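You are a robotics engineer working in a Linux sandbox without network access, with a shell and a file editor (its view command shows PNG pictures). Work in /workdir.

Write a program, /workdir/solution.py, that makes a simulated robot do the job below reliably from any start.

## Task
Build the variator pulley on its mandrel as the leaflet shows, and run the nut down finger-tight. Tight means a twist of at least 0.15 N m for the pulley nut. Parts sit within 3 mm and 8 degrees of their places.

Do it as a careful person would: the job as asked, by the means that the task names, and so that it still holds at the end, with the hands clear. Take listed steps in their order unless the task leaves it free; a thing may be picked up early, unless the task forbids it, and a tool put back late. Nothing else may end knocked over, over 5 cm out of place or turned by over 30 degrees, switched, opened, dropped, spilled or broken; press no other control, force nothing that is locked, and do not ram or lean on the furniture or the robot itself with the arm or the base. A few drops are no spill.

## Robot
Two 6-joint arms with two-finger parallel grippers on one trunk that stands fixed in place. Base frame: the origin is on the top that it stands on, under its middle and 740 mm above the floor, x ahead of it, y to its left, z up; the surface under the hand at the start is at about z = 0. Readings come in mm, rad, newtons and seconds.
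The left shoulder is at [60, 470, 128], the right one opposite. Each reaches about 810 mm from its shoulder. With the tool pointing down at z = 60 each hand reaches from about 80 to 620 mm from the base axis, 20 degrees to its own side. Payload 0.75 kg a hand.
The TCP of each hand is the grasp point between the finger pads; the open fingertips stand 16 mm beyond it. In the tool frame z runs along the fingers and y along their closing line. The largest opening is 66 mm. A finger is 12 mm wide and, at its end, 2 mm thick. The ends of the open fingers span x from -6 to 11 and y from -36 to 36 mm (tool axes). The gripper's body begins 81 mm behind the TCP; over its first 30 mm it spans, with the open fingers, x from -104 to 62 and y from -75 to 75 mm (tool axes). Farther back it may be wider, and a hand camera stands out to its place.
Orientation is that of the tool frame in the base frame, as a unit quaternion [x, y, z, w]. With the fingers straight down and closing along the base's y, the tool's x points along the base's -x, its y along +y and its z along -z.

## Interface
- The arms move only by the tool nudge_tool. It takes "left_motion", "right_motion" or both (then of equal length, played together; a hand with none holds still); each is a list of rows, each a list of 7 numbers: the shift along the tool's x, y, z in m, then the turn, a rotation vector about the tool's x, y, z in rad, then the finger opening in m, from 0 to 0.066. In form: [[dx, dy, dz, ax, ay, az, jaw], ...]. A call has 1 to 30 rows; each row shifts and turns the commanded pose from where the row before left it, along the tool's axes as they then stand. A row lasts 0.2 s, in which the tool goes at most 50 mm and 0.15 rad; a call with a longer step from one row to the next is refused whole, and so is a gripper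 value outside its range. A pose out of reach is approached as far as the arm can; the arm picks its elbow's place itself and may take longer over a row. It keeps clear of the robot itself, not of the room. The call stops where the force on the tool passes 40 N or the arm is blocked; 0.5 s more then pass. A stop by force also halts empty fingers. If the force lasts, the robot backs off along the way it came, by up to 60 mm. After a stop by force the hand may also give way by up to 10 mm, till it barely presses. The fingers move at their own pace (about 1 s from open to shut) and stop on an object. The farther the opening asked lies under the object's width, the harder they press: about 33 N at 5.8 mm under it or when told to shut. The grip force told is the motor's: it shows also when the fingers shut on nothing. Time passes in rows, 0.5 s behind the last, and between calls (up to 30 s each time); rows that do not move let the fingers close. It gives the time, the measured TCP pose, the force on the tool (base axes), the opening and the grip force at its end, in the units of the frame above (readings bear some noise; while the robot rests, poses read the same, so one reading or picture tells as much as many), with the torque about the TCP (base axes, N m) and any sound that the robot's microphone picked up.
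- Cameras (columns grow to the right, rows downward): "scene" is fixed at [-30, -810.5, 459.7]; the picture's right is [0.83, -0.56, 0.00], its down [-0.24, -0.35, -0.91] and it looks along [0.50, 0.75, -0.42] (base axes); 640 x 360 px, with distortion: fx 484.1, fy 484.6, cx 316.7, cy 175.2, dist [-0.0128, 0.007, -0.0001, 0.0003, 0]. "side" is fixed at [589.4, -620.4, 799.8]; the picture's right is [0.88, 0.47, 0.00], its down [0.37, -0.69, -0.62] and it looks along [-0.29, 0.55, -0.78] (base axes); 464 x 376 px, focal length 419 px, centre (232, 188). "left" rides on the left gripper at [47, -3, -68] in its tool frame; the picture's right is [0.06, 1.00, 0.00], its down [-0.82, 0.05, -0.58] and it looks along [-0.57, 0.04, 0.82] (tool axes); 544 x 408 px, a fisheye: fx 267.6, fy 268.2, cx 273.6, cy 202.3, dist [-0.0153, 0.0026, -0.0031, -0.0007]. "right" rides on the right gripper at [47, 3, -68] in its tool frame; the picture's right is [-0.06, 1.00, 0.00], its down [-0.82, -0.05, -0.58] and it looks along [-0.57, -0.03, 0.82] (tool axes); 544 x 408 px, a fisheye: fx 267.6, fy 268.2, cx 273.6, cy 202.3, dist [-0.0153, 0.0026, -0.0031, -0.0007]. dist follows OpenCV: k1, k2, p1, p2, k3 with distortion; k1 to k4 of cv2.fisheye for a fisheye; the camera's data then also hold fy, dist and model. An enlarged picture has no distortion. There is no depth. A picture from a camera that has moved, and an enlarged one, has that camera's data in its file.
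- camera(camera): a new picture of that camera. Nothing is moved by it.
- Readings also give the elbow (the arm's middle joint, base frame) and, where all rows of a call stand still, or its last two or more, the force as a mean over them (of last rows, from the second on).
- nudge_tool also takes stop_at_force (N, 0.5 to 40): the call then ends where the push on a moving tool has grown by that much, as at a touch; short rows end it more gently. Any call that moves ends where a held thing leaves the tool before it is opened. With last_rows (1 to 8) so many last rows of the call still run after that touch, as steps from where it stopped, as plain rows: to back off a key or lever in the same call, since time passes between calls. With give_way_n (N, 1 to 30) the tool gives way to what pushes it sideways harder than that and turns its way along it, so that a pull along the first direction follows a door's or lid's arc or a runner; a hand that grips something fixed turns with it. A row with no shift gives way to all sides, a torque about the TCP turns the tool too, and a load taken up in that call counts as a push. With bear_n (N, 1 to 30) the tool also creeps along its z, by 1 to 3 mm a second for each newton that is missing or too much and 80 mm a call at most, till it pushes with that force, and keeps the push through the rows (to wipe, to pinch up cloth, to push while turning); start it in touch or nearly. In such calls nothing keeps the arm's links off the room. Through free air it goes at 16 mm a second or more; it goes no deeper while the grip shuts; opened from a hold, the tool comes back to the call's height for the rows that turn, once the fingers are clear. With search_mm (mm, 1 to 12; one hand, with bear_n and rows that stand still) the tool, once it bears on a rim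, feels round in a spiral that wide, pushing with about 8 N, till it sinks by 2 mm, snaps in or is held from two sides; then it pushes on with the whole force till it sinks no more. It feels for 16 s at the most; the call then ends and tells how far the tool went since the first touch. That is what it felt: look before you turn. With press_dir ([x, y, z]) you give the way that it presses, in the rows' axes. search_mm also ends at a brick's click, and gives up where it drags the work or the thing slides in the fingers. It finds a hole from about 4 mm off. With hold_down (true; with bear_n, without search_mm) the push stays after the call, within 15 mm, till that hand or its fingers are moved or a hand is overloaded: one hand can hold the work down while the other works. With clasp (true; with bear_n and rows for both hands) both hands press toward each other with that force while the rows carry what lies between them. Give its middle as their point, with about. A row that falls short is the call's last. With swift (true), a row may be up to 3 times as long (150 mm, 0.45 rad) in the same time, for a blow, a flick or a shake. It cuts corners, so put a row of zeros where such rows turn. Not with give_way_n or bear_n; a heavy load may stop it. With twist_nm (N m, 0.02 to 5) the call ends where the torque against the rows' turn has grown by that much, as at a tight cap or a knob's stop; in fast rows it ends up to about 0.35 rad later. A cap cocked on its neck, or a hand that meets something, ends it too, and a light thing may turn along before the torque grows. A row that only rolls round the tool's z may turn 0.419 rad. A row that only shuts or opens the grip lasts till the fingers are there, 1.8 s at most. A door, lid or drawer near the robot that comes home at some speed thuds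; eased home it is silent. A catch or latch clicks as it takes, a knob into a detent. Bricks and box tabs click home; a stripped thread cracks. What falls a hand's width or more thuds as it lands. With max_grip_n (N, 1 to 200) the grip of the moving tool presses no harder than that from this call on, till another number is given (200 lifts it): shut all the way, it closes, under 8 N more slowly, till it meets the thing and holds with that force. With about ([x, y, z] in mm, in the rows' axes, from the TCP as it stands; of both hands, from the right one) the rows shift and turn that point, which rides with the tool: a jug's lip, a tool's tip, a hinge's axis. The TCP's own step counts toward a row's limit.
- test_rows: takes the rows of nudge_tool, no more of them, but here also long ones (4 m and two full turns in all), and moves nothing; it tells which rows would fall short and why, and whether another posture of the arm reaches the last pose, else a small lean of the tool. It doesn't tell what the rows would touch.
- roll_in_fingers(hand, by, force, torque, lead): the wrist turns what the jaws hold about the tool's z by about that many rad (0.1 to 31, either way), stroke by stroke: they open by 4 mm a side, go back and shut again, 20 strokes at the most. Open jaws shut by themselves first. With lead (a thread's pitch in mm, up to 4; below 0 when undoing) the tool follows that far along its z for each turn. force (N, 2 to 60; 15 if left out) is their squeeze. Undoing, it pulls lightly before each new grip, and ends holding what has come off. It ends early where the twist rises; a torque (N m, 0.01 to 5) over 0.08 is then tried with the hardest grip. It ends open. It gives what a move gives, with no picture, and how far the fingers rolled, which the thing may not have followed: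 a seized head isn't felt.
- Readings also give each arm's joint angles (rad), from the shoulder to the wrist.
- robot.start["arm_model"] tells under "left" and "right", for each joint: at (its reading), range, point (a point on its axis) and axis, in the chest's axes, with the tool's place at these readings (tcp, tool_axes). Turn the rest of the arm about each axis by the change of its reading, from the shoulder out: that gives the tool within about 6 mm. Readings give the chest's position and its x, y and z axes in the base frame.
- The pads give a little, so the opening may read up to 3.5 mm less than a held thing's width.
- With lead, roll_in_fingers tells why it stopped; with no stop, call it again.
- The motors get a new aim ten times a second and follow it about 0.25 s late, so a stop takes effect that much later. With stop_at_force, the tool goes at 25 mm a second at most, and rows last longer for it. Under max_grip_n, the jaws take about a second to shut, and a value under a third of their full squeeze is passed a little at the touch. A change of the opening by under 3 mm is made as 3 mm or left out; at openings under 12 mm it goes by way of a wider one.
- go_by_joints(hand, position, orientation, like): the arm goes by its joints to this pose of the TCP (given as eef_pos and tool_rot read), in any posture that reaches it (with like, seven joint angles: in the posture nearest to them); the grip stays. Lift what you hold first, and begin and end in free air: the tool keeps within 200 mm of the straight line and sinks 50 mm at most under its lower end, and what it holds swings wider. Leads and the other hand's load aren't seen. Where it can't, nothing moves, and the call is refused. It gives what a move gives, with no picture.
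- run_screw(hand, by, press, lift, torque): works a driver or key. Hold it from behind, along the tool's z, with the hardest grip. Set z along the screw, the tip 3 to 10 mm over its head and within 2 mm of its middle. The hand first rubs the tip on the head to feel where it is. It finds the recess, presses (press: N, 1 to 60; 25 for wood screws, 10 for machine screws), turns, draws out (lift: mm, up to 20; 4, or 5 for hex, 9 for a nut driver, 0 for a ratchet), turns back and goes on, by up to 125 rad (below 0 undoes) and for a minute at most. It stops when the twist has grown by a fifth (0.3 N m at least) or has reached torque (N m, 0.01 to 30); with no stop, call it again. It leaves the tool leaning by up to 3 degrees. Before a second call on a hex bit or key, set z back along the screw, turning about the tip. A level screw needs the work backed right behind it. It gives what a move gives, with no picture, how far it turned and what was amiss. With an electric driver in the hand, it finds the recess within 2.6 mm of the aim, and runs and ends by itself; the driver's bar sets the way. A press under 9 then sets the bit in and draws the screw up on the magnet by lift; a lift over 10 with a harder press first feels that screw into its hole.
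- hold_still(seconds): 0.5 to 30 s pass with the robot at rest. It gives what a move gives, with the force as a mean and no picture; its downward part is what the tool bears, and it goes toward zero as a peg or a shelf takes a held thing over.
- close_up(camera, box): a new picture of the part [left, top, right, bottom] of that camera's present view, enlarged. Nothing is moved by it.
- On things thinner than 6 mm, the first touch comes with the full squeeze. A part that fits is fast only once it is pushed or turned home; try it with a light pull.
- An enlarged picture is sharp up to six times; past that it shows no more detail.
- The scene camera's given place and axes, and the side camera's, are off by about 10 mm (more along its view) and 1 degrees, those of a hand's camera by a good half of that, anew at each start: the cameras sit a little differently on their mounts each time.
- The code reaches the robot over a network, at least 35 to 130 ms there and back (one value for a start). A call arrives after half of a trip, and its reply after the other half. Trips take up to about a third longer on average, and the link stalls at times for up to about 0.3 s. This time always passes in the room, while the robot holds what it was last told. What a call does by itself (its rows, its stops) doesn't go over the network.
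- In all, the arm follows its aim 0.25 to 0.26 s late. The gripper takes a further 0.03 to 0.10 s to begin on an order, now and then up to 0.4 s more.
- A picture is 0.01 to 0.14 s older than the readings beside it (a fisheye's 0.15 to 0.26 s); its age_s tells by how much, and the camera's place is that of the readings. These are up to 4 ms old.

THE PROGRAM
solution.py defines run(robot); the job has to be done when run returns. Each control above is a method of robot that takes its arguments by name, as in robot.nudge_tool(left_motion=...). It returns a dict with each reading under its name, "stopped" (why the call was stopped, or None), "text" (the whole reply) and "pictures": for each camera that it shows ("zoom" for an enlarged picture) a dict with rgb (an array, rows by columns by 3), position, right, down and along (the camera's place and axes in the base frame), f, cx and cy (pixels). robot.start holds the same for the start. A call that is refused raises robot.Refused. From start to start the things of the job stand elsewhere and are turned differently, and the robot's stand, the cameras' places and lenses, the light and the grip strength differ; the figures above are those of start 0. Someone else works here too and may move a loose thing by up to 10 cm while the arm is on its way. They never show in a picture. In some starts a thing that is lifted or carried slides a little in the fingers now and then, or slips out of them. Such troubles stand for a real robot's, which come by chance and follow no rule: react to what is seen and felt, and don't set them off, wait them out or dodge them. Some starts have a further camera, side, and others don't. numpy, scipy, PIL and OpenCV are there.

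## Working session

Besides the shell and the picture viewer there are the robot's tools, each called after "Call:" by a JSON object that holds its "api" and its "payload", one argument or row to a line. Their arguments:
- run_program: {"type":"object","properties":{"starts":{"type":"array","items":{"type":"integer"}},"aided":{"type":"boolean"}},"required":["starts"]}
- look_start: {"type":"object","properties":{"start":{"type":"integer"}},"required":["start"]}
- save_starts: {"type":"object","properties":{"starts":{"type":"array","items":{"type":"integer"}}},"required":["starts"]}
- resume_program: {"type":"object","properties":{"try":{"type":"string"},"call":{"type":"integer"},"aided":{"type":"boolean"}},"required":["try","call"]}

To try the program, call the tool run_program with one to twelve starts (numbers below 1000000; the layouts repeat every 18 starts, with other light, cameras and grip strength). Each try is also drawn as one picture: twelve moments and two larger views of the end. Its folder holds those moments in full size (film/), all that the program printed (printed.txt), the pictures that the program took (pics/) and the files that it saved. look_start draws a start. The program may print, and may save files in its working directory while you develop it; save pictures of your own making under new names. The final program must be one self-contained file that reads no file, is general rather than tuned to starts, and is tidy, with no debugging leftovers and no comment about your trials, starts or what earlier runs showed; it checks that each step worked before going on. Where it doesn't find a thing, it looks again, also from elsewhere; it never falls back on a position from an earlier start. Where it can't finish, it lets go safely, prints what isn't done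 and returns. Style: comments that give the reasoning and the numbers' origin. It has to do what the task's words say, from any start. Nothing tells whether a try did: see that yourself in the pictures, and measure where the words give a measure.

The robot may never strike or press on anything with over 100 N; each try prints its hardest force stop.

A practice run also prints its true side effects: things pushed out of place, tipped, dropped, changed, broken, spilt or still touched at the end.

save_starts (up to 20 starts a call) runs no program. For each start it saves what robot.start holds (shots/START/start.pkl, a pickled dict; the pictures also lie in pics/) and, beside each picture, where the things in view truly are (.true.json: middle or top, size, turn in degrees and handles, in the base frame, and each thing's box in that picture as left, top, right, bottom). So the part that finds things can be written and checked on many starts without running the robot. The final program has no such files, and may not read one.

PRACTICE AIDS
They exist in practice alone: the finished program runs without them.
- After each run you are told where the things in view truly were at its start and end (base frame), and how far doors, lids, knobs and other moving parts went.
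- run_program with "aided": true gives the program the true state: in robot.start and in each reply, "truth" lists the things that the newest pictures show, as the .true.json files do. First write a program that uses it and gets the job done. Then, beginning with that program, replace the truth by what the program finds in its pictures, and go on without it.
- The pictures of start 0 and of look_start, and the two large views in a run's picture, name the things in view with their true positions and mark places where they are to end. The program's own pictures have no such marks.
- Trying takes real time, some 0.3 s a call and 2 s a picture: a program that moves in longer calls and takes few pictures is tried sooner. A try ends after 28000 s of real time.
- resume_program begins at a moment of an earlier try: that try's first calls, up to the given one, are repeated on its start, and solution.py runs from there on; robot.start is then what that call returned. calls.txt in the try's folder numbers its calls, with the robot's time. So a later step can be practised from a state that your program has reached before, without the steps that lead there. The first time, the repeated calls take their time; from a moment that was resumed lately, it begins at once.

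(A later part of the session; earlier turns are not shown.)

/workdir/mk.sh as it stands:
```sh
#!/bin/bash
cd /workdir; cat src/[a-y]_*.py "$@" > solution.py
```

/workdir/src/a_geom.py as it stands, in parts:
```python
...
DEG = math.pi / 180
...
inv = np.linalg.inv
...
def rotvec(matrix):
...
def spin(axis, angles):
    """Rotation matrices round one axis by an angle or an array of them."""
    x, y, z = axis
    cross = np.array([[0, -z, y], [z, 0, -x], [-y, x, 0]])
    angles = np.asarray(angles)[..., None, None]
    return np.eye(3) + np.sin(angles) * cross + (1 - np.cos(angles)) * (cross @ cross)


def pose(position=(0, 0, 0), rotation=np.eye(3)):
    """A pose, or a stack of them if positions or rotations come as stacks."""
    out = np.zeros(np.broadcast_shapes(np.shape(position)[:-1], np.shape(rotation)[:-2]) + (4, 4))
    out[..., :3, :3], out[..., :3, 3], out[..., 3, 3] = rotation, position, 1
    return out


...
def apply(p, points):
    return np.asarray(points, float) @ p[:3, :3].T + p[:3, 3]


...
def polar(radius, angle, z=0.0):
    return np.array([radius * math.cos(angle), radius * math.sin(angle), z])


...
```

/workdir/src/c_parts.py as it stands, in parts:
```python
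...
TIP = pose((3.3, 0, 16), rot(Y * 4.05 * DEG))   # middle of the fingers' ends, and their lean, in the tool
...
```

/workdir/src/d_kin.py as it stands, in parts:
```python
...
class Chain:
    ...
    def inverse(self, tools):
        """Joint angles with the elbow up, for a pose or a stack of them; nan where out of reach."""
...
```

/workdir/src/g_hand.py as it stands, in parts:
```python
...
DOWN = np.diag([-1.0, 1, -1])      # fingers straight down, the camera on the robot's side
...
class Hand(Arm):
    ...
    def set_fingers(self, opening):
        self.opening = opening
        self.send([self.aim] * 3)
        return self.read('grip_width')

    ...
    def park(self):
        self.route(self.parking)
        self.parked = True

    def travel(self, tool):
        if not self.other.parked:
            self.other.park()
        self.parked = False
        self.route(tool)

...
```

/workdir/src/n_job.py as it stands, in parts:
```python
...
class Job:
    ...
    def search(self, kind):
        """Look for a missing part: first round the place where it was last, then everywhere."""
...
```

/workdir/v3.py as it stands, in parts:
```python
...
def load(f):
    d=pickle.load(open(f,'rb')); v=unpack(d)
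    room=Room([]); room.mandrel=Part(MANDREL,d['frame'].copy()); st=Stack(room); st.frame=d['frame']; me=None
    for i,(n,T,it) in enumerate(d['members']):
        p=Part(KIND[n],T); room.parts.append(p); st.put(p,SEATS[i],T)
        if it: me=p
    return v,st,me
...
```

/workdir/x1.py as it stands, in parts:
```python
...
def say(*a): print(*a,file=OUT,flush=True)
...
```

```bash
cd /workdir && ls runs/031_start7/ runs/031_start7/film; ls shots | head -30; ls shots/7 shots/7/pics; cat shots/7/pics/000_side.true.json | head -c 3000; cat x5.py
```

```text
runs/031_start7/:
calls.txt
film
film.png
k001_tray.jpg
out.txt
pics
printed.txt
solution.py

runs/031_start7/film:
00_0s.png
01_21s.png
02_41s.png
03_62s.png
04_87s.png
05_116s.png
06_142s.png
07_170s.png
08_212s.png
09_259s.png
10_306s.png
11_341s.png
0
1
10
11
12
13
14
15
16
17
2
3
4
5
6
7
8
9
shots/7:
pics
start.pkl

shots/7/pics:
000_left.json
000_left.png
000_left.true.json
000_right.json
000_right.png
000_right.true.json
000_scene.json
000_scene.png
000_scene.true.json
000_side.json
000_side.png
000_side.true.json
{"time_s": 0.0, "things": [{"name": "steel bush", "centre": [332.0, 207.0, 17.0], "size": [20.0, 20.0, 33.0], "yaw": -57.0, "tilt": 0, "foot_top_z": [0.0, 33.0], "box": [229, 161, 238, 177]}, {"name": "sliding pulley face", "centre": [208.0, 309.0, 19.0], "size": [108.0, 108.0, 38.0], "yaw": 175.0, "tilt": 0, "foot_top_z": [0.0, 38.0], "box": [145, 155, 190, 191]}, {"name": "ramp plate", "centre": [377.0, 472.0, 5.0], "size": [87.0, 87.0, 10.0], "yaw": 92.0, "tilt": 0, "foot_top_z": [0.0, 11.0], "box": [159, 120, 190, 137]}, {"name": "roller weight", "centre": [141.0, -70.0, 17.0], "size": [18.0, 18.0, 14.0], "yaw": -90.0, "tilt": 90, "foot_top_z": [8.0, 26.0], "box": [267, 266, 279, 278]}, {"name":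 "roller weight", "centre": [141.0, -115.0, 17.0], "size": [18.0, 18.0, 14.0], "yaw": -90.0, "tilt": 90, "foot_top_z": [8.0, 26.0], "box": [286, 279, 298, 291]}, {"name": "roller weight", "centre": [141.0, -160.0, 17.0], "size": [18.0, 18.0, 14.0], "yaw": -90.0, "tilt": 90, "foot_top_z": [8.0, 26.0], "box": [306, 292, 319, 305]}, {"name": "roller weight", "centre": [179.0, -70.0, 17.0], "size": [18.0, 18.0, 14.0], "yaw": -90.0, "tilt": 90, "foot_top_z": [8.0, 26.0], "box": [280, 255, 291, 267]}, {"name": "roller weight", "centre": [179.0, -115.0, 17.0], "size": [18.0, 18.0, 14.0], "yaw": -90.0, "tilt": 90, "foot_top_z": [8.0, 26.0], "box": [299, 267, 311, 279]}, {"name": "roller weight", "centre": [179.0, -160.0, 17.0], "size": [18.0, 18.0, 14.0], "yaw": -90.0, "tilt": 90, "foot_top_z": [8.0, 26.0], "box": [319, 280, 331, 293]}, {"name": "slide guide", "centre": [106.0, 79.0, 10.0], "size": [11.0, 16.0, 20.0], "yaw": 28.0, "tilt": 0, "foot_top_z": [0.0, 20.0], "box": [198, 239, 208, 251]}, {"name": "slide guide", "centre": [346.0, -212.0, 10.0], "size": [11.0, 16.0, 20.0], "yaw": 96.0, "tilt": 0, "foot_top_z": [0.0, 20.0], "box": [392, 247, 402, 260]}, {"name": "slide guide", "centre": [-45.0, -60.0, 10.0], "size": [11.0, 16.0, 20.0], "yaw": 108.0, "tilt": 0, "foot_top_z": [0.0, 20.0], "box": [190, 326, 201, 341]}, {"name": "thick washer", "centre": [267.0, -194.0, 18.0], "size": [30.0, 29.0, 3.0], "yaw": -90.0, "tilt": 0, "foot_top_z": [16.0, 19.0], "box": [359, 263, 376, 276]}, {"name": "pulley nut", "centre": [327.0, -40.0, 7.0], "size": [25.0, 24.0, 14.0], "yaw": -60.0, "tilt": 0, "foot_top_z": [0.0, 14.0], "box": [311, 214, 323, 226]}, {"name": "leaflet", "centre": [471.0, 30.0, 133.0], "size": [420.0, 193.0, 265.0], "yaw": -89.0, "tilt": 0, "foot_top_z": [0.0, 265.0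], "box": [235, 45, 456, 241]}]}

def run(robot):
    job=Job(robot); h=job.hands[1]; c=h.chain
    job.lookout.survey()
    say('offsets',c.offsets/DEG,[(p.kind.name,p.middle) for p in job.room.parts if p.kind is GUIDE])
    def test(T):
        q=c.inverse(T); r=inv(h.command)@c.forward(q-c.offsets)
        try: t=robot.test_rows(right_motion=[np.r_[r[:3,3]/1000,rotvec(r),.03].tolist()])['text']
        except robot.Refused as e: t='REF '+str(e)
        return q-c.offsets,t.replace('\n',' ')[:150]
    def tool(p,az,lean,roll=0): return pose(p,spin(Z,az*DEG)@spin(Y,-lean*DEG)@DOWN@spin(Z,roll*DEG))@pose(-TIP[:3,3])
    # clearance probe over bare table
    for lean,roll in ((60,0),(66,0),(72,0),(66,25),(66,-25)):
        T=tool((20,-200,90),167,lean,roll); h.opening=26
        say('probe',lean,roll,c.inverse(T),T[:3,0],T[:3,2])
        try:
            h.travel(T)
            goal=raised(T,-90+4); h.creep(raised(goal,45),1.5)
            left=h.sink(goal,0)
            say('TOUCH',lean,roll,'tip z',apply(h.tool,TIP[:3,3])[2],'lean',angle_between(h.tool[:3,2],-Z)/DEG,'body low',apply(h.tool,BODY)[:,2].min())
            if lean==66 and roll==0:
                robot.camera(camera='side'); robot.close_up(camera='side',box=[150,150,464,376])
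            h.move(raised(h.tool,60))
        except Setback as e: say('SB',e); job.recover()
    h.travel(tool((10,-100,70),167,66))
    for az in (175,167,160,153,146):
        for lean in (64,68,72):
            say(az,lean,*test(tool((-43,-60,18),az,lean)))
    h.park()
```

Call:
{"api": "look_start", "payload": {
  "start": 7
}}

```text
t: 0.0
left_eef_pos: [323.5, 140.2, 255.3]
left_tool_rot: [0.002, 1.0, 0.006, -0.005]
left_contact_force: [-0.4, -0.7, 0.3]
left_wrist_torque: [-0.02, -0.01, -0.01]
left_grip_width: 66.0
left_finger_force: 0.1
left_joint angles: [0.897, 0.243, 0.0, 1.161, 0.002, 1.756, 0.892]
left_elbow: [141.2, 369.1, 404.8]
right_eef_pos: [275.6, -85.3, 277.5]
right_tool_rot: [-0.002, 1.0, -0.006, -0.003]
right_contact_force: [-0.4, 1.3, -0.2]
right_wrist_torque: [-0.02, 0.02, -0.01]
right_grip_width: 66.0
right_finger_force: 0.0
right_joint angles: [1.059, 0.34, 0.0, 0.939, 0.0, 1.876, 1.056]
right_elbow: [135.9, -334.1, 391.0]
chest position: [0.0, -0.0, 127.9]
chest axes: [[1.0, 0.0, 0.0], [0.0, 1.0, 0.0], [0.0, 0.0, 1.0]]
pictures: runs/032_start7/pics/000_scene.png, runs/032_start7/pics/000_right.png, runs/032_start7/pics/000_left.png, runs/032_start7/pics/000_side.png
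```

View /workdir/runs/032_start7/pics/000_scene.png

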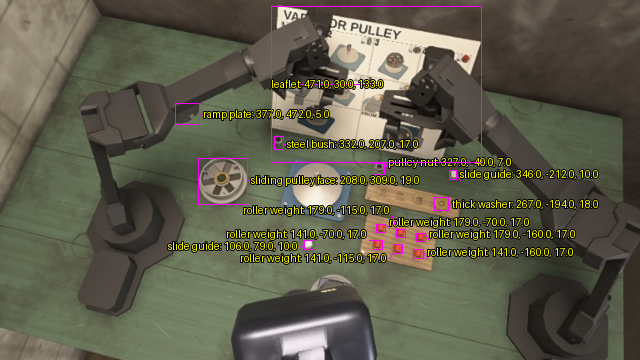

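View /workdir/runs/032_start7/pics/000_side.png

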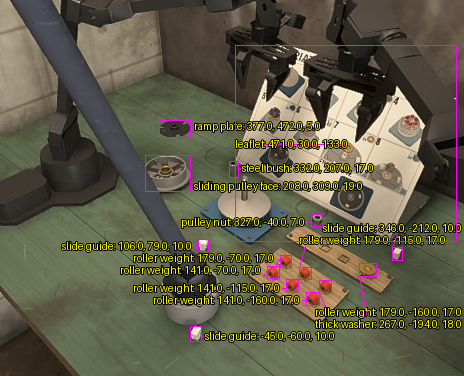

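```bash
cd /workdir && OMP_NUM_THREADS=1 python3 - <<'E'
import pickle,json,numpy as np
np.set_printoptions(precision=3,suppress=True,linewidth=200)
s=pickle.load(open('shots/7/start.pkl','rb'))
for side in ('left','right'):
    m=s['arm_model'][side]
    for k,v in m.items(): print(side,k,np.array(v))
print(s.keys())
E
cat l1.py; OMP_NUM_THREADS=1 python3 l1.py | cut -c1-250
```

```text
left at [0.897 0.242 0.    1.161 0.001 1.755 0.891]
left range [[-3.054  3.054]
 [-1.815  1.222]
 [ 0.     0.   ]
 [ 0.035  3.107]
 [-3.054  3.054]
 [-1.833  2.199]
 [-3.054  3.054]]
left point [[ 60.  470.  -48. ]
 [ 60.  470.    0. ]
 [ 60.  470.    0. ]
 [141.  368.7 277. ]
 [264.1 214.6 310.3]
 [325.6 137.6 327. ]
 [324.4 138.9 222.3]]
left axis [[ 0.     0.    -1.   ]
 [ 0.781  0.624  0.   ]
 [ 0.     0.     0.   ]
 [ 0.781  0.624  0.   ]
 [-0.616  0.77  -0.167]
 [ 0.781  0.624 -0.001]
 [ 0.011 -0.013  1.   ]]
left slides [False False False False False False False]
left tcp [323.4 140.2 127.3]
left tool_axes [[-1.     0.005  0.011]
 [ 0.005  1.     0.013]
 [-0.011  0.013 -1.   ]]
right at [ 1.06   0.34   0.     0.938 -0.     1.876  1.056]
right range [[-3.054  3.054]
 [-1.815  1.222]
 [ 0.     0.   ]
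 [ 0.035  3.107]
 [-3.054  3.054]
 [-1.833  2.199]
 [-3.054  3.054]]
right point [[  60.  -470.   -48. ]
 [  60.  -470.     0. ]
 [  60.  -470.     0. ]
 [ 136.4 -333.7  262.9]
 [ 230.1 -166.6  320.5]
 [ 276.9  -83.1  349.4]
 [ 276.3  -84.3  244.6]]
right axis [[ 0.     0.     1.   ]
 [-0.872  0.489  0.   ]
 [ 0.     0.     0.   ]
 [-0.872  0.489  0.   ]
 [ 0.468  0.835  0.288]
 [-0.872  0.489 -0.   ]
 [-0.006 -0.012 -1.   ]]
right slides [False False False False False False False]
right tcp [275.7 -85.5 149.6]
right tool_axes [[-1.    -0.003  0.006]
 [-0.003  1.    -0.012]
 [-0.005 -0.012 -1.   ]]
dict_keys(['stopped', 'text', 't', 'left_eef_pos', 'left_tool_rot', 'left_contact_force', 'left_wrist_torque', 'left_grip_width', 'left_finger_force', 'left_joint angles', 'left_elbow', 'right_eef_pos', 'right_tool_rot', 'right_contact_force', 'right_wrist_torque', 'right_grip_width', 'right_finger_force', 'right_joint angles', 'right_elbow', 'chest position', 'chest axes', 'pictures', 'arm_model'])
from p1 import *
for s in range(18):
    hands,room=world(s); m=room.mandrel.pose[:3,3]
    o=[]
    for t in truth(s):
        if t['name'] in('roller weight',): continue
        p=np.array(t['centre'],float)
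        o.append('%s(%d,%d t%d r%d)'%(t['name'].split()[-1][:4],p[0],p[1],t['tilt'],norm((p-m)[:2])) if t['name']!='leaflet' else 'leaf(%d,%d y%d)'%(p[0],p[1],t['yaw']))
    print(s,m[:2],' '.join(sorted(o)))
0 [ 390. -110.] bush(361,151 t0 r262) face(159,35 t0 r272) guid(309,-392 t0 r293) guid(330,-139 t0 r66) guid(439,-263 t0 r160) leaf(623,-153 y-88) nut(217,-189 t0 r190) plat(429,235 t0 r347) wash(417,-394 t0 r285)
1 [390. -60.] bush(213,307 t0 r407) face(213,-48 t0 r177) guid(131,-215 t0 r301) guid(283,-411 t0 r366) guid(348,52 t180 r119) leaf(576,-120 y-94) nut(504,149 t0 r238) plat(255,119 t0 r224) wash(417,-344 t0 r285)
2 [390.  40.] bush(361,169 t0 r132) face(195,172 t0 r235) guid(209,-155 t0 r266) guid(282,52 t0 r108) guid(473,-39 t0 r114) leaf(608,72 y-89) nut(243,360 t0 r352) plat(367,467 t0 r427) wash(417,-244 t0 r285)
3 [390. -10.] bush(248,340 t0 r377) face(212,101 t0 r209) guid(122,-200 t0 r328) guid(469,-87 t0 r110) guid(494,-238 t0 r250) leaf(601,6 y-92) nut(460,120 t0 r147) plat(496,344 t0 r369) wash(417,-294 t0 r285)
4 [240. -60.] bush(341,-57 t0 r101) face(226,158 t0 r218) guid(144,-128 t0 r117) guid(321,-257 t0 r213) guid(333,-330 t0 r285) leaf(489,-97 y-90) nut(344,-107 t0 r114) plat(248,351 t0 r411) wash(267,-344 t0 r285)
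5 [340.  40.] bush(164,-11 t0 r183) face(201,183 t0 r199) guid(367,178 t0 r140) guid(406,205 t0 r177) guid(513,-269 t0 r354) leaf(584,40 y-90) nut(201,45 t0 r139) plat(435,355 t0 r329) wash(367,-244 t0 r285)
6 [290.  90.] bush(325,234 t0 r148) face(149,139 t0 r149) guid(225,-195 t0 r292) guid(323,155 t0 r72) guid(500,-202 t0 r359) leaf(508,91 y-96) nut(144,44 t0 r153) plat(399,389 t0 r318) wash(317,-194 t0 r285)
7 [240.  90.] bush(332,207 t0 r148) face(208,309 t0 r221) guid(-45,-60 t0 r322) guid(106,79 t0 r134) guid(346,-212 t0 r320) leaf(471,30 y-89) nut(327,-40 t0 r156) plat(377,472 t0 r405) wash(267,-194 t0 r285)
8 [ 290. -110.] bush(179,185 t0 r315) face(231,80 t0 r198) guid(206,-35 t0 r112) guid(296,-199 t0 r89) guid(356,63 t0 r185) leaf(493,-75 y-89) nut(174,-99 t0 r116) plat(386,239 t0 r361) wash(317,-394 t0 r285)
9 [390.  40.] bush(291,364 t0 r338) face(253,140 t0 r169) guid(283,51 t0 r107) guid(421,139 t90 r103) guid(466,-152 t0 r206) leaf(627,2 y-91) nut(481,-59 t0 r134) plat(432,345 t0 r307) wash(410,-186 t13 r226)
10 [240.  90.] bush(141,44 t0 r109) face(211,287 t0 r199) guid(109,5 t0 r156) guid(295,-290 t0 r383) guid(336,130 t0 r104) leaf(484,90 y-90) nut(330,-36 t0 r154) plat(224,496 t0 r406) wash(271,-171 t0 r262)
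11 [390. -60.] bush(215,68 t0 r216) face(146,242 t0 r388) guid(272,-55 t0 r118) guid(294,109 t0 r194) guid(367,78 t0 r139) leaf(636,-101 y-91) nut(442,54 t0 r125) plat(437,218 t0 r281) wash(420,-279 t11 r221)
12 [290.  40.] bush(45,324 t0 r375) face(169,254 t0 r245) guid(130,70 t0 r162) guid(367,57 t90 r78) guid(378,-58 t0 r131) leaf(504,-53 y-90) nut(310,228 t0 r189) plat(344,382 t0 r346) wash(316,-244 t0 r285)
13 [290. -60.] bush(223,274 t0 r340) face(124,134 t0 r255) guid(372,-239 t0 r196) guid(383,-166 t0 r141) guid(492,-277 t0 r296) leaf(527,-19 y-86) nut(80,-41 t0 r210) plat(322,274 t0 r335) wash(311,-277 t10 r218)
14 [390. -60.] bush(294,68 t0 r160) face(174,168 t0 r314) guid(311,-398 t0 r347) guid(313,-139 t90 r110) guid(348,40 t0 r108) leaf(578,-73 y-89) nut(275,-143 t0 r141) plat(350,216 t0 r278) wash(411,-324 t0 r264)
15 [340.  90.] bush(126,262 t0 r274) face(325,406 t0 r316) guid(180,151 t0 r171) guid(396,-288 t0 r382) guid(476,-158 t0 r282) leaf(567,92 y-90) nut(194,59 t0 r149) plat(474,370 t0 r310) wash(364,-143 t0 r234)
16 [340.  40.] bush(402,442 t0 r406) face(187,54 t0 r153) guid(446,-258 t0 r316) guid(482,-145 t0 r233) guid(78,-144 t0 r320) leaf(564,115 y-94) nut(398,208 t0 r177) plat(262,322 t0 r292) wash(367,-244 t0 r285)
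17 [290. -60.] bush(186,-75 t0 r105) face(341,120 t0 r187) guid(137,-65 t0 r153) guid(373,-357 t0 r308) guid(39,-115 t0 r256) leaf(532,-84 y-90) nut(303,240 t0 r300) plat(141,213 t0 r311) wash(321,-296 t0 r238)
```

View /workdir/runs/031_start7/pics/035_right.png

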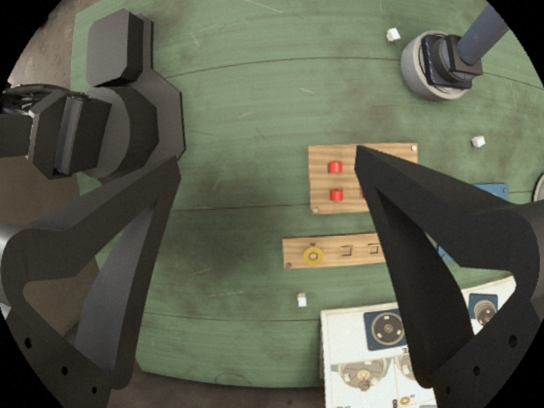

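```bash
cd /workdir && ls runs/031_start7/pics | tail -30; ls -d runs/*start7 runs/*start25 runs/*start43 runs/*start61 2>/dev/null; tail -30 runs/031_start7/calls.txt | cut -c1-200; cat p1.py; cat ed.py
```

```text
091_zoom.json
091_zoom.png
093_zoom.json
093_zoom.png
096_zoom.json
096_zoom.png
098_zoom.json
098_zoom.png
100_zoom.json
100_zoom.png
104_zoom.json
104_zoom.png
107_zoom.json
107_zoom.png
109_zoom.json
109_zoom.png
112_zoom.json
112_zoom.png
114_zoom.json
114_zoom.png
119_zoom.json
119_zoom.png
123_zoom.json
123_zoom.png
125_zoom.json
125_zoom.png
155_side.json
155_side.png
156_zoom.json
156_zoom.png
runs/013_start25
runs/014_start25
runs/021_start7
runs/022_start7
runs/025_start43
runs/031_start7
runs/032_start7
143 318.0 s nudge_tool
144 319.0 s nudge_tool
145 319.9 s nudge_tool
146 320.7 s nudge_tool
147 321.5 s nudge_tool
148 322.3 s nudge_tool
149 323.2 s nudge_tool
150 324.0 s nudge_tool
151 325.8 s nudge_tool
152 326.9 s go_by_joints
153 328.8 s nudge_tool
154 330.7 s nudge_tool
155 330.8 s test_rows
156 330.9 s test_rows
157 331.0 s test_rows
158 331.1 s test_rows
159 331.2 s test_rows
160 331.3 s test_rows
161 331.4 s test_rows
162 331.5 s test_rows
163 331.6 s test_rows
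164 331.8 s test_rows
165 331.9 s test_rows
166 332.0 s test_rows
167 332.1 s test_rows
168 332.2 s test_rows
169 332.3 s test_rows
170 333.3 s nudge_tool
171 340.0 s nudge_tool
172 341.2 s nudge_tool
from dev import *
import time,sys
NAME={'steel bush':BUSH,'sliding pulley face':FACE,'ramp plate':PLATE,'roller weight':ROLLER,'slide guide':GUIDE,'thick washer':WASHER,'pulley nut':NUT}
class H: pass
def truth(s):
    T={}
    for f in glob.glob(f'shots/{s}/pics/*.true.json'):
        d=json.load(open(f))
        if isinstance(d,dict): d=d.get('things',d)
        for t in d: T[(t['name'],tuple(t['centre']))]=t
    return list(T.values())
def world(s):
    st=pickle.load(open(f'shots/{s}/start.pkl','rb')); hands=[]
    for side in('left','right'):
        h=H(); h.side=side; h.chain=Chain(st,side); h.failures=[]; h.parked=False; hands.append(h)
    room=Room([h.chain for h in hands]); T=truth(s)
    R=np.array([t['centre'] for t in T if t['name']=='roller weight']); c=np.array([np.median(R[:,0]),R[:,1].mean(),0])
    c=np.round((c-(10,-15,0))/50)*50+(10,-15,0) if s!=0 else np.array([310,-315,0.]); c[0]=(np.round((np.mean(R[:,0])-10)/50))*50+10; m=c+(80,205,0); room.mandrel=Part(MANDREL,upright(m))
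    def rect(x0,x1,y0,y1,z): room.ground[int(x0-CORNER[0]):int(x1-CORNER[0]),int(y0-CORNER[1]):int(y1-CORNER[1])]=z
    rect(c[0]-45,c[0]+45,c[1]-78,c[1]+78,8); room.add_tray(upright(m+(27.5,-220,0))); rect(m[0]-65,m[0]+65,m[1]-75,m[1]+75,9.6); rect(620,840,-690,690,600)
    for t in T:
        p=np.array(t['centre'],float); g=p*(1,1,0)+Z*t['foot_top_z'][0]
        if t['name']=='leaflet': room.leaflet=Part(LEAFLET,upright(p*(1,1,0),(t['yaw']+90)*DEG)@pose(-X*96)); continue
        k=NAME[t['name']]
        if k is ROLLER: P=pose(p,spin(Z,AX)@spin(Y,-90*DEG))
        elif t['tilt'] in(90,180): 
            P=k.resting(-Z if t['tilt']==180 else X,g,7)[0]; P=turned(Z*(t['yaw']+90)*DEG,p)@P
        else: P=upright(g,t['yaw']*DEG)
        room.parts.append(Part(k,P))
    return hands,room
AX=0
if __name__=='__main__':
  for s in map(int,sys.argv[1:]):
    hands,room=world(s); stack=Stack(room); out=[]; t0=time.time(); tm=0
    for seat in SEATS:
        o=seat.kind.name.split()[-1]+':'
        for n in range(5):
            t1=time.time()
            plans=[Plan(hands,room,p,stack.frame@seat.pose,seat.entry) for p in room.loose(seat.kind)]
            G=[p.first_grip(False) for p in plans]
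            if min(g[0] for g in G)>STOP_COST: plans=plans[:1] if n==0 else [p for p in plans if p.part is last]; G=[p.first_grip(True) for p in plans]
            if min(g[0] for g in G)>3*STOP_COST: G+=[p.first_grip(True,k) for p in plans for k in SKEWS]
            cost,plan,h,P,g,sk=min(G,key=lambda g:g[0]); last=plan.part; o+='~%.0f'%sk.cost if sk.cost else ''
            if cost==np.inf: o+=' INF'; room.parts.remove(last); break
            k=seat.kind; h.hold=inv(k.grips[g]); h.grip=g; lean=lambda P:'%.0f'%(angle_between((P@k.grips[g])[:3,2],-Z)/DEG)
            D,fin=plan.destination(h,False); o+=f' {h.side[0]}{cost:.0f}[{lean(P)}>{lean(D)}]'; tm=max(tm,time.time()-t1)
            if fin: stack.put(last,seat,seat.pose); break
            last.pose=D; o+='(%.0f,%.0f)'%tuple(D[:2,3])
        out.append(o)
    print(s,'%.0fs/%.0f'%(time.time()-t0,tm),'  '.join(out),flush=True)
import sys
def sub(f,a,b,n=1):
    p='/workdir/src/'+f+('' if f.endswith('.py') else '.py'); s=open(p).read()
    assert s.count(a)>=1, (f,'missing',a[:60])
    assert n==0 or s.count(a)==n, (f,s.count(a),a[:60])
    open(p,'w').write(s.replace(a,b))
```

```bash
cd /workdir && grep -h "^survey" runs/02[3-9]_start*/out.txt | sed 's/.*\] \[array(/[array(/' | cut -c1-130 | head -40
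cat > x5.py <<'E'

def run(robot):
    job=Job(robot); h=job.hands[1]; c=h.chain
    for k in job.hands: k.park()
    def rows(Ts):
        out=[];cur=h.command
        for T in Ts:
            r=inv(cur)@T; out.append(np.r_[r[:3,3]/1000,rotvec(r),h.opening/1000].tolist()); cur=T
        try: t=robot.test_rows(right_motion=out)['text']
        except robot.Refused as e: t='REF '+str(e)
        return t.replace('\n',' ').replace('right hand would fall short: ','').replace("the arm would meet the robot's body",'BODY')[:170]
    def tool(p,az,lean,roll=0): return pose(p,spin(Z,az*DEG)@spin(Y,-lean*DEG)@DOWN@spin(Z,roll*DEG))@pose(-TIP[:3,3])
    h.travel(pose((190,-200,200),DOWN))
    for r,z in ((150,40),(250,40),(330,40),(330,250),(250,400),(200,100)):
        for b in (1.32,1.36,1.45,1.7):
            T=pose(c.shoulder*(1,1,0)+polar(r,b,z),spin(Z,b)@DOWN)
            say('base',r,z,b,c.inverse(T)[:3],rows([T]))
    h.travel(tool((40,-130,70),163,66))
    g=np.array([-45,-60,17.])
    for az in (175,167,160,153):
        u=polar(1,az*DEG); v=np.cross(Z,u)
        for off in (0,10,20):
            for lean,short in ((63,6),(68,2)):
                T=tool(g-u*short+v*off,az,lean)
                say(az,off,lean,c.inverse(T)[:1],rows([pose(-u*70+Z*20+v*10)@T,T]))
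    say(rows([pose(g+Z*10,DOWN)]))
    h.park()
E
./mk.sh x1.py x5.py
```

```text
[array([ 0.58,  0.05, -0.22,  0.76,  1.72, -3.5 ]), array([ 1.32,  0.03, -0.18, -0.92, -2.29, -1.65])]
[array([ 1.29, -0.36,  0.46, -2.55, -1.05, -2.09]), array([ 0.81, -0.  , -0.14, -1.3 , -2.02, -0.7 ])]
[array([ 0.29, -0.03,  0.13,  0.15,  0.26, -5.21]), array([-1.58, -0.42, -0.22,  4.34,  0.96, -0.52])]
[array([-0.27, -0.09,  0.09,  0.12,  1.24, -1.02]), array([ 0.17, -0.53,  0.33, -0.33,  1.28,  2.51])]
[array([-0.69,  0.06,  0.34, -0.15, -2.92,  2.82]), array([-0.9 , -0.06, -0.49,  0.42,  1.42,  2.98])]
[array([ 1.93, -0.56,  0.26, -2.17,  2.59, -0.66]), array([ 1.86,  0.22, -0.  , -2.18, -2.63, -2.12])]
[array([ 0.07, -0.02,  0.17, -0.4 , -1.71,  1.94]), array([ 1.82,  0.  , -0.28, -4.19, -1.99,  5.02])]
[array([ 0.08, -0.08, -0.01, -1.28, -0.25,  4.54]), array([-0.37, -0.09,  0.24,  0.15,  0.97,  3.31])]
[array([-1.09,  0.17, -0.21,  2.13, -1.21,  1.14]), array([ 0.63,  0.33, -0.13, -1.81, -0.3 ,  2.32])]
[array([-0.33, -0.36,  0.08,  1.04,  1.46, -1.9 ]), array([-0.8 , -0.35,  0.02,  2.97,  0.9 , -0.63])]
[array([ 0.53, -0.03, -0.09,  0.77,  1.66, -3.42]), array([ 1.43,  0.  , -0.11, -0.99, -2.38, -1.42])]
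[array([ 0.31, -0.02,  0.03,  0.08,  0.3 , -5.14]), array([-1.6 , -0.41, -0.27,  4.35,  1.1 , -0.25])]
survey [('sliding face', array([325.99, 403.54,  19.63])), ('ramp plate', array([475.46, 366.75,   5.12])), ('roller', array([ 276
survey [('ramp plate', array([136.38, 213.68,   4.05])), ('sliding face', array([337.35, 122.28,  20.37])), ('roller', array([ 187
survey [('sliding face', array([193.23, 169.71,  19.56])), ('ramp plate', array([367.42, 464.34,   5.6 ])), ('roller', array([ 289
survey [('sliding face', array([208.02, 289.49,  19.77])), ('ramp plate', array([218.95, 498.97,   5.8 ])), ('roller', array([ 144
survey [('sliding face', array([169.58, 255.81,  19.26])), ('ramp plate', array([342.91, 385.33,   4.67])), ('roller', array([ 230
survey [('sliding face', array([205.67, 307.73,  21.46])), ('ramp plate', array([376.83, 474.02,   4.18])), ('roller', array([ 132
[array([-0.23, -0.35,  0.08,  1.01,  1.44, -1.87]), array([-0.85, -0.28, -0.08,  2.93,  0.87, -0.78])]
[array([ 0.51,  0.03, -0.18,  0.82,  1.7 , -3.43]), array([ 1.38,  0.03, -0.16, -0.98, -2.3 , -1.48])]
[array([ 0.25, -0.13,  0.19,  0.02,  0.24, -5.18]), array([-1.49, -0.48, -0.19,  4.31,  1.11, -0.09])]
[array([ 0.57,  0.01, -0.26, -1.42,  0.22,  1.75]), array([ 2.08,  0.36, -0.11, -4.86, -1.46,  3.74])]
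[array([-0.03, -0.24,  0.3 , -0.96, -0.96,  1.06]), array([-0.86, -0.26,  0.04,  0.9 ,  1.81,  3.41])]
[array([ 1.94, -0.47,  0.2 , -2.25,  2.47, -0.71]), array([ 1.83,  0.1 ,  0.18, -2.22, -2.67, -1.99])]
[array([ 0.05, -0.17,  0.19, -0.88, -1.74,  1.02]), array([-1.  ,  0.17, -0.74,  1.62,  0.9 , -2.03])]
[array([-0.29, -0.25, -0.07, -0.23,  0.14, -1.24]), array([ 0.84,  0.06, -0.01, -2.23,  0.25,  1.01])]
[array([ 1.39, -0.06, -0.02, -2.71, -0.28, -1.67]), array([ 0.02, -0.1 , -0.06, -0.5 , -1.06,  0.69])]
[array([ 1.35, -0.17, -0.01, -4.28, -2.56, -3.57]), array([-1.35, -0.04,  0.26,  1.96, -1.27, -1.06])]
[array([-1.18,  0.2 , -0.23,  2.43,  1.55, -2.32]), array([ 1.01,  0.23, -0.09, -1.97,  1.09, -0.44])]
[array([-0.7 ,  0.12,  0.18, -0.  , -2.89,  2.28]), array([-1.08, -0.09, -0.41,  0.42,  1.3 ,  2.55])]
[array([ 1.92, -0.48,  0.2 , -2.2 ,  2.59, -0.47]), array([ 1.89,  0.22,  0.01, -2.26, -2.59, -1.95])]
[array([ 1.36, -0.22,  0.29, -2.52, -1.02, -1.89]), array([ 0.69, -0.04, -0.01, -1.29, -2.28, -0.76])]
[array([ 0.27, -0.09,  0.11, -0.02,  0.43, -5.36]), array([-1.47, -0.48, -0.19,  4.35,  1.08, -0.21])]
[array([-0.09, -0.13,  0.16,  0.15,  1.17, -0.99]), array([-0.04, -0.27, -0.19, -0.21,  1.39,  1.94])]
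[array([ 0.2 ,  0.01,  0.14, -0.43, -1.74,  2.15]), array([ 1.75,  0.16, -0.46, -4.21, -2.01,  5.04])]
[array([ 0.29,  0.16, -0.26, -1.25, -0.29,  4.71]), array([-0.57,  0.03,  0.03,  0.18,  0.97,  3.22])]
[array([-1.03,  0.15, -0.11,  2.15, -1.29,  0.93]), array([ 0.5 ,  0.48, -0.33, -1.65, -0.31,  1.7 ])]
[array([-0.22, -0.3 ,  0.06,  1.06,  1.36, -2.27]), array([-0.94, -0.37,  0.08,  2.95,  0.75, -1.09])]
[array([ 0.63, -0.03, -0.28, -1.54,  0.14,  1.79]), array([ 2.01,  0.39, -0.22, -4.85, -1.33,  3.54])]
[array([-0.02, -0.23,  0.24, -0.96, -0.91,  0.93]), array([-0.88, -0.22, -0.02,  0.91,  1.77,  3.04])]
```

Call:
{"api": "run_program", "payload": {
  "starts": [7]
}}

```text
start 7: the program ran to its end; ended at 34 s after 58 calls; force stops 0; side effects: none; picture: runs/033_start7/film.png
truly, at the start (base frame, mm): steel bush middle [332.0, 207.0, 17.0], turned -57.0 degrees; sliding pulley face middle [208.0, 309.0, 19.0], turned 175.0 degrees; ramp plate middle [377.0, 472.0, 5.0], turned 92.0 degrees; roller weight middle [141.0, -70.0, 17.0], turned -90.0 degrees; roller weight middle [141.0, -115.0, 17.0], turned -90.0 degrees; roller weight middle [141.0, -160.0, 17.0], turned -90.0 degrees; roller weight middle [179.0, -70.0, 17.0], turned -90.0 degrees; roller weight middle [179.0, -115.0, 17.0], turned -90.0 degrees; roller weight middle [179.0, -160.0, 17.0], turned -90.0 degrees; slide guide middle [106.0, 79.0, 10.0], turned 28.0 degrees; slide guide middle [346.0, -212.0, 10.0], turned 96.0 degrees; slide guide middle [-45.0, -60.0, 10.0], turned 108.0 degrees; thick washer middle [267.0, -194.0, 18.0], turned -90.0 degrees; pulley nut middle [327.0, -40.0, 7.0], turned -60.0 degrees; leaflet middle [471.0, 30.0, 133.0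], turned -89.0 degrees
truly, at the end (base frame, mm): steel bush middle [332.0, 207.0, 17.0], turned -57.0 degrees; sliding pulley face middle [208.0, 309.0, 19.0], turned 175.0 degrees; ramp plate middle [377.0, 472.0, 5.0], turned 92.0 degrees; roller weight middle [141.0, -70.0, 17.0], turned -90.0 degrees; roller weight middle [141.0, -115.0, 17.0], turned -90.0 degrees; roller weight middle [141.0, -160.0, 17.0], turned -90.0 degrees; roller weight middle [179.0, -70.0, 17.0], turned -90.0 degrees; roller weight middle [179.0, -115.0, 17.0], turned -90.0 degrees; roller weight middle [179.0, -160.0, 17.0], turned -90.0 degrees; slide guide middle [106.0, 79.0, 10.0], turned 28.0 degrees; slide guide middle [346.0, -212.0, 10.0], turned 96.0 degrees; slide guide middle [-45.0, -60.0, 10.0], turned 108.0 degrees; thick washer middle [267.0, -194.0, 18.0], turned -90.0 degrees; pulley nut middle [327.0, -40.0, 7.0], turned -60.0 degrees
```

```bash
cd /workdir && ./mk.sh x1.py; cat runs/033_start7/out.txt | cut -c1-200
```

```text
base 150 40 1.32 [ 1.32 -0.49  2.71] every row is in reach
base 150 40 1.36 [ 1.36 -0.49  2.71] row 1 (row 1: BODY; short by 11.0 mm and 0.07 rad; no clear posture reaches the last pose from here; it does with the tool turned by [-0.14, 0.227, 0.0] rad about 
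base 150 40 1.45 [ 1.45 -0.49  2.71] row 1 (row 1: BODY; short by 48.0 mm and 0.297 rad; no clear posture reaches the last pose from here; it does with the tool turned by [-0.157, 0.209, 0.0] rad abou
base 150 40 1.7 [ 1.7  -0.49  2.71] row 1 (row 1: BODY; short by 114.0 mm and 0.785 rad; no clear posture reaches the last pose from here; it does with the tool turned by [-0.07, 0.524, 0.0] rad about
base 250 40 1.32 [ 1.32 -0.13  2.4 ] every row is in reach
base 250 40 1.36 [ 1.36 -0.13  2.4 ] row 1 (row 1: BODY; short by 13.0 mm and 0.105 rad; no clear posture reaches the last pose from here; it does with the tool turned by [-0.14, 0.227, 0.0] rad about
base 250 40 1.45 [ 1.45 -0.13  2.4 ] row 1 (row 1: BODY; short by 56.0 mm and 0.436 rad; no clear posture reaches the last pose from here; it does with the tool turned by [-0.157, 0.209, 0.0] rad abou
base 250 40 1.7 [ 1.7  -0.13  2.4 ] row 1 (row 1: BODY; short by 133.0 mm and 0.995 rad; no clear posture reaches the last pose from here; it does with the tool turned by [-0.07, 0.524, 0.0] rad about
base 330 40 1.32 [1.32 0.1  2.11] every row is in reach
base 330 40 1.36 [1.36 0.1  2.11] row 1 (row 1: BODY; short by 17.0 mm and 0.122 rad; no clear posture reaches the last pose from here; it does with the tool turned by [-0.14, 0.227, 0.0] rad about th
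base 330 40 1.45 [1.45 0.1  2.11] row 1 (row 1: BODY; short by 70.0 mm and 0.541 rad; no clear posture reaches the last pose from here; it does with the tool turned by [0.035, 0.262, 0.0] rad about th
base 330 40 1.7 [1.7  0.1  2.11] row 1 (row 1: BODY; short by 157.0 mm and 1.1 rad; no clear posture reaches the last pose from here)
base 330 250 1.32 [ 1.32 -0.1   1.61] every row is in reach
base 330 250 1.36 [ 1.36 -0.1   1.61] row 1 (row 1: BODY; short by 9.0 mm and 0.122 rad; no clear posture reaches the last pose from here; it does with the tool turned by [-0.14, 0.227, 0.0] rad about
base 330 250 1.45 [ 1.45 -0.1   1.61] row 1 (row 1: BODY; short by 43.0 mm and 0.541 rad; no clear posture reaches the last pose from here; it does with the tool turned by [0.035, 0.262, 0.0] rad abou
base 330 250 1.7 [ 1.7  -0.1   1.61] row 1 (row 1: BODY; short by 122.0 mm and 1.1 rad; no clear posture reaches the last pose from here)
base 250 400 1.32 [ 1.32 -0.2   1.18] every row is in reach
base 250 400 1.36 [ 1.36 -0.2   1.18] row 1 (row 1: BODY; short by 17.0 mm and 0.105 rad; no clear posture reaches the last pose from here; it does with the tool turned by [0.052, 0.262, 0.0] rad abou
base 250 400 1.45 [ 1.45 -0.2   1.18] row 1 (row 1: BODY; short by 69.0 mm and 0.436 rad; no clear posture reaches the last pose from here; it does with the tool turned by [0.035, 0.262, 0.0] rad abou
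base 250 400 1.7 [ 1.7  -0.2   1.18] row 1 (row 1: BODY; short by 152.0 mm and 0.995 rad; no clear posture reaches the last pose from here; it does with the tool turned by [-0.07, 0.524, 0.0] rad abou
base 200 100 1.32 [ 1.32 -0.44  2.44] every row is in reach
base 200 100 1.36 [ 1.36 -0.44  2.44] row 1 (row 1: BODY; short by 9.0 mm and 0.087 rad; no clear posture reaches the last pose from here; it does with the tool turned by [-0.14, 0.227, 0.0] rad about
base 200 100 1.45 [ 1.45 -0.44  2.44] row 1 (row 1: BODY; short by 42.0 mm and 0.384 rad; no clear posture reaches the last pose from here; it does with the tool turned by [-0.157, 0.209, 0.0] rad abo
base 200 100 1.7 [ 1.7  -0.44  2.44] row 1 (row 1: BODY; short by 105.0 mm and 0.908 rad; no clear posture reaches the last pose from here; it does with the tool turned by [-0.07, 0.524, 0.0] rad abou
175 0 63 [1.34] row 1, 2 (row 1: BODY; short by 4.0 mm and 0.017 rad; no clear posture reaches the last pose from here)
175 0 68 [1.33] row 1, 2 (row 1: BODY; short by 7.0 mm and 0.017 rad; no clear posture reaches the last pose from here)
175 10 63 [1.34] row 2 (row 2: BODY; short by 65.0 mm and 0.0 rad; no clear posture reaches the last pose from here)
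175 10 68 [1.33] row 2 (row 2: BODY; short by 68.0 mm and 0.0 rad; no clear posture reaches the last pose from here)
175 20 63 [1.34] row 2 (row 2: BODY; short by 47.0 mm and 0.0 rad; no clear posture reaches the last pose from here)
175 20 68 [1.33] row 2 (row 2: BODY; short by 49.0 mm and 0.0 rad; no clear posture reaches the last pose from here)
167 0 63 [1.34] row 2 (row 2: BODY; short by 63.0 mm and 0.0 rad; no clear posture reaches the last pose from here)
167 0 68 [1.33] row 2 (row 2: BODY; short by 66.0 mm and 0.0 rad; no clear posture reaches the last pose from here)
167 10 63 [1.34] row 2 (row 2: BODY; short by 49.0 mm and 0.0 rad; no clear posture reaches the last pose from here)
167 10 68 [1.33] row 2 (row 2: BODY; short by 50.0 mm and 0.0 rad; no clear posture reaches the last pose from here)
167 20 63 [1.34] row 2 (row 2: BODY; short by 33.0 mm and 0.0 rad; no clear posture reaches the last pose from here)
167 20 68 [1.33] row 2 (row 2: BODY; short by 34.0 mm and 0.0 rad; no clear posture reaches the last pose from here)
160 0 63 [1.34] row 2 (row 2: BODY; short by 54.0 mm and 0.0 rad; no clear posture reaches the last pose from here)
160 0 68 [1.33] row 2 (row 2: BODY; short by 54.0 mm and 0.0 rad; no clear posture reaches the last pose from here)
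160 10 63 [1.35] row 2 (row 2: BODY; short by 36.0 mm and 0.0 rad; no clear posture reaches the last pose from here)
160 10 68 [1.33] row 2 (row 2: BODY; short by 40.0 mm and 0.0 rad; no clear posture reaches the last pose from here)
160 20 63 [1.35] row 2 (row 2: BODY; short by 21.0 mm and 0.0 rad; no clear posture reaches the last pose from here)
160 20 68 [1.34] row 2 (row 2: BODY; short by 22.0 mm and 0.0 rad; no clear posture reaches the last pose from here)
153 0 63 [1.35] row 2 (row 2: BODY; short by 42.0 mm and 0.0 rad; no clear posture reaches the last pose from here)
153 0 68 [1.34] row 2 (row 2: BODY; short by 44.0 mm and 0.0 rad; no clear posture reaches the last pose from here)
153 10 63 [1.36] row 2 (row 2: BODY; short by 27.0 mm and 0.0 rad; no clear posture reaches the last pose from here)
153 10 68 [1.35] row 2 (row 2: BODY; short by 29.0 mm and 0.0 rad; no clear posture reaches the last pose from here)
153 20 63 [1.37] row 2 (row 2: BODY; short by 13.0 mm and 0.0 rad; no clear posture reaches the last pose from here)
153 20 68 [1.36] row 2 (row 2: BODY; short by 14.0 mm and 0.0 rad; no clear posture reaches the last pose from here)
row 1 (row 1: BODY; short by 85.0 mm and 1.833 rad; no clear posture reaches the last pose from here)
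```

```bash
cd /workdir && cat > x5.py <<'E'
import re
def run(robot):
    job=Job(robot); h=job.hands[1]; c=h.chain
    for k in job.hands: k.park()
    def rows(Ts):
        out=[];cur=h.command
        for T in Ts:
            r=inv(cur)@T; out.append(np.r_[r[:3,3]/1000,rotvec(r),h.opening/1000].tolist()); cur=T
        try: t=robot.test_rows(right_motion=out)['text']
        except robot.Refused as e: t='REF '+str(e)
        m=re.search(r'\(row (\d).*?short by ([\d.]+)',t)
        return (int(m[1]),float(m[2])) if m else (0,0)
    def tool(p,az,lean,roll=0): return pose(p,spin(Z,az*DEG)@spin(Y,-lean*DEG)@DOWN@spin(Z,roll*DEG))@pose(-TIP[:3,3])
    h.travel(pose((190,-200,200),DOWN))
    h.travel(tool((20,-140,70),163,66))
    g=np.array([-45,-60,17.])
    for op in (0,20,40,66):
        h.set_fingers(op)
        for az in (175,167,160,153):
          for lean,short,roll,dz in ((68,6,0,0),(68,26,0,0),(68,6,25,8),(68,6,-25,8),(68,6,0,30)):
            u=polar(1,az*DEG); v=np.cross(Z,u)
            T=tool(g-u*short+Z*dz,az,lean,roll)
            # slide along the limit line, so that the base angle stays
            w=-polar(1,1.33)
            r,s=rows([pose(w*70)@T,pose(-w*20)@T])
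            off=s-20
            say(op,az,lean,short,roll,dz,'base %.3f'%c.inverse(T)[0],'row',r,'tip off %.0f'%off,'pole-side finger passes centre by %.0f'%(op/2-off),apply(pose(w*off)@T,TIP[:3,3]))
    h.park()
E
./mk.sh x1.py x5.py
```

```text
(no output)
```

Call:
{"api": "run_program", "payload": {
  "starts": [7]
}}

```text
start 7: the program ran to its end; ended at 45 s after 93 calls; force stops 0; side effects: none; picture: runs/034_start7/film.png
truly, at the start (base frame, mm): steel bush middle [332.0, 207.0, 17.0], turned -57.0 degrees; sliding pulley face middle [208.0, 309.0, 19.0], turned 175.0 degrees; ramp plate middle [377.0, 472.0, 5.0], turned 92.0 degrees; roller weight middle [141.0, -70.0, 17.0], turned -90.0 degrees; roller weight middle [141.0, -115.0, 17.0], turned -90.0 degrees; roller weight middle [141.0, -160.0, 17.0], turned -90.0 degrees; roller weight middle [179.0, -70.0, 17.0], turned -90.0 degrees; roller weight middle [179.0, -115.0, 17.0], turned -90.0 degrees; roller weight middle [179.0, -160.0, 17.0], turned -90.0 degrees; slide guide middle [106.0, 79.0, 10.0], turned 28.0 degrees; slide guide middle [346.0, -212.0, 10.0], turned 96.0 degrees; slide guide middle [-45.0, -60.0, 10.0], turned 108.0 degrees; thick washer middle [267.0, -194.0, 18.0], turned -90.0 degrees; pulley nut middle [327.0, -40.0, 7.0], turned -60.0 degrees; leaflet middle [471.0, 30.0, 133.0], turned -89.0 degrees
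truly, at the end (base frame, mm): steel bush middle [332.0, 207.0, 17.0], turned -57.0 degrees; sliding pulley face middle [208.0, 309.0, 19.0], turned 175.0 degrees; ramp plate middle [377.0, 472.0, 5.0], turned 92.0 degrees; roller weight middle [141.0, -70.0, 17.0], turned -90.0 degrees; roller weight middle [141.0, -115.0, 17.0], turned -90.0 degrees; roller weight middle [141.0, -160.0, 17.0], turned -90.0 degrees; roller weight middle [179.0, -70.0, 17.0], turned -90.0 degrees; roller weight middle [179.0, -115.0, 17.0], turned -90.0 degrees; roller weight middle [179.0, -160.0, 17.0], turned -90.0 degrees; slide guide middle [106.0, 79.0, 10.0], turned 28.0 degrees; slide guide middle [346.0, -212.0, 10.0], turned 96.0 degrees; slide guide middle [-45.0, -60.0, 10.0], turned 108.0 degrees; thick washer middle [267.0, -194.0, 18.0], turned -90.0 degrees; pulley nut middle [327.0, -40.0, 7.0], turned -60.0 degrees
```

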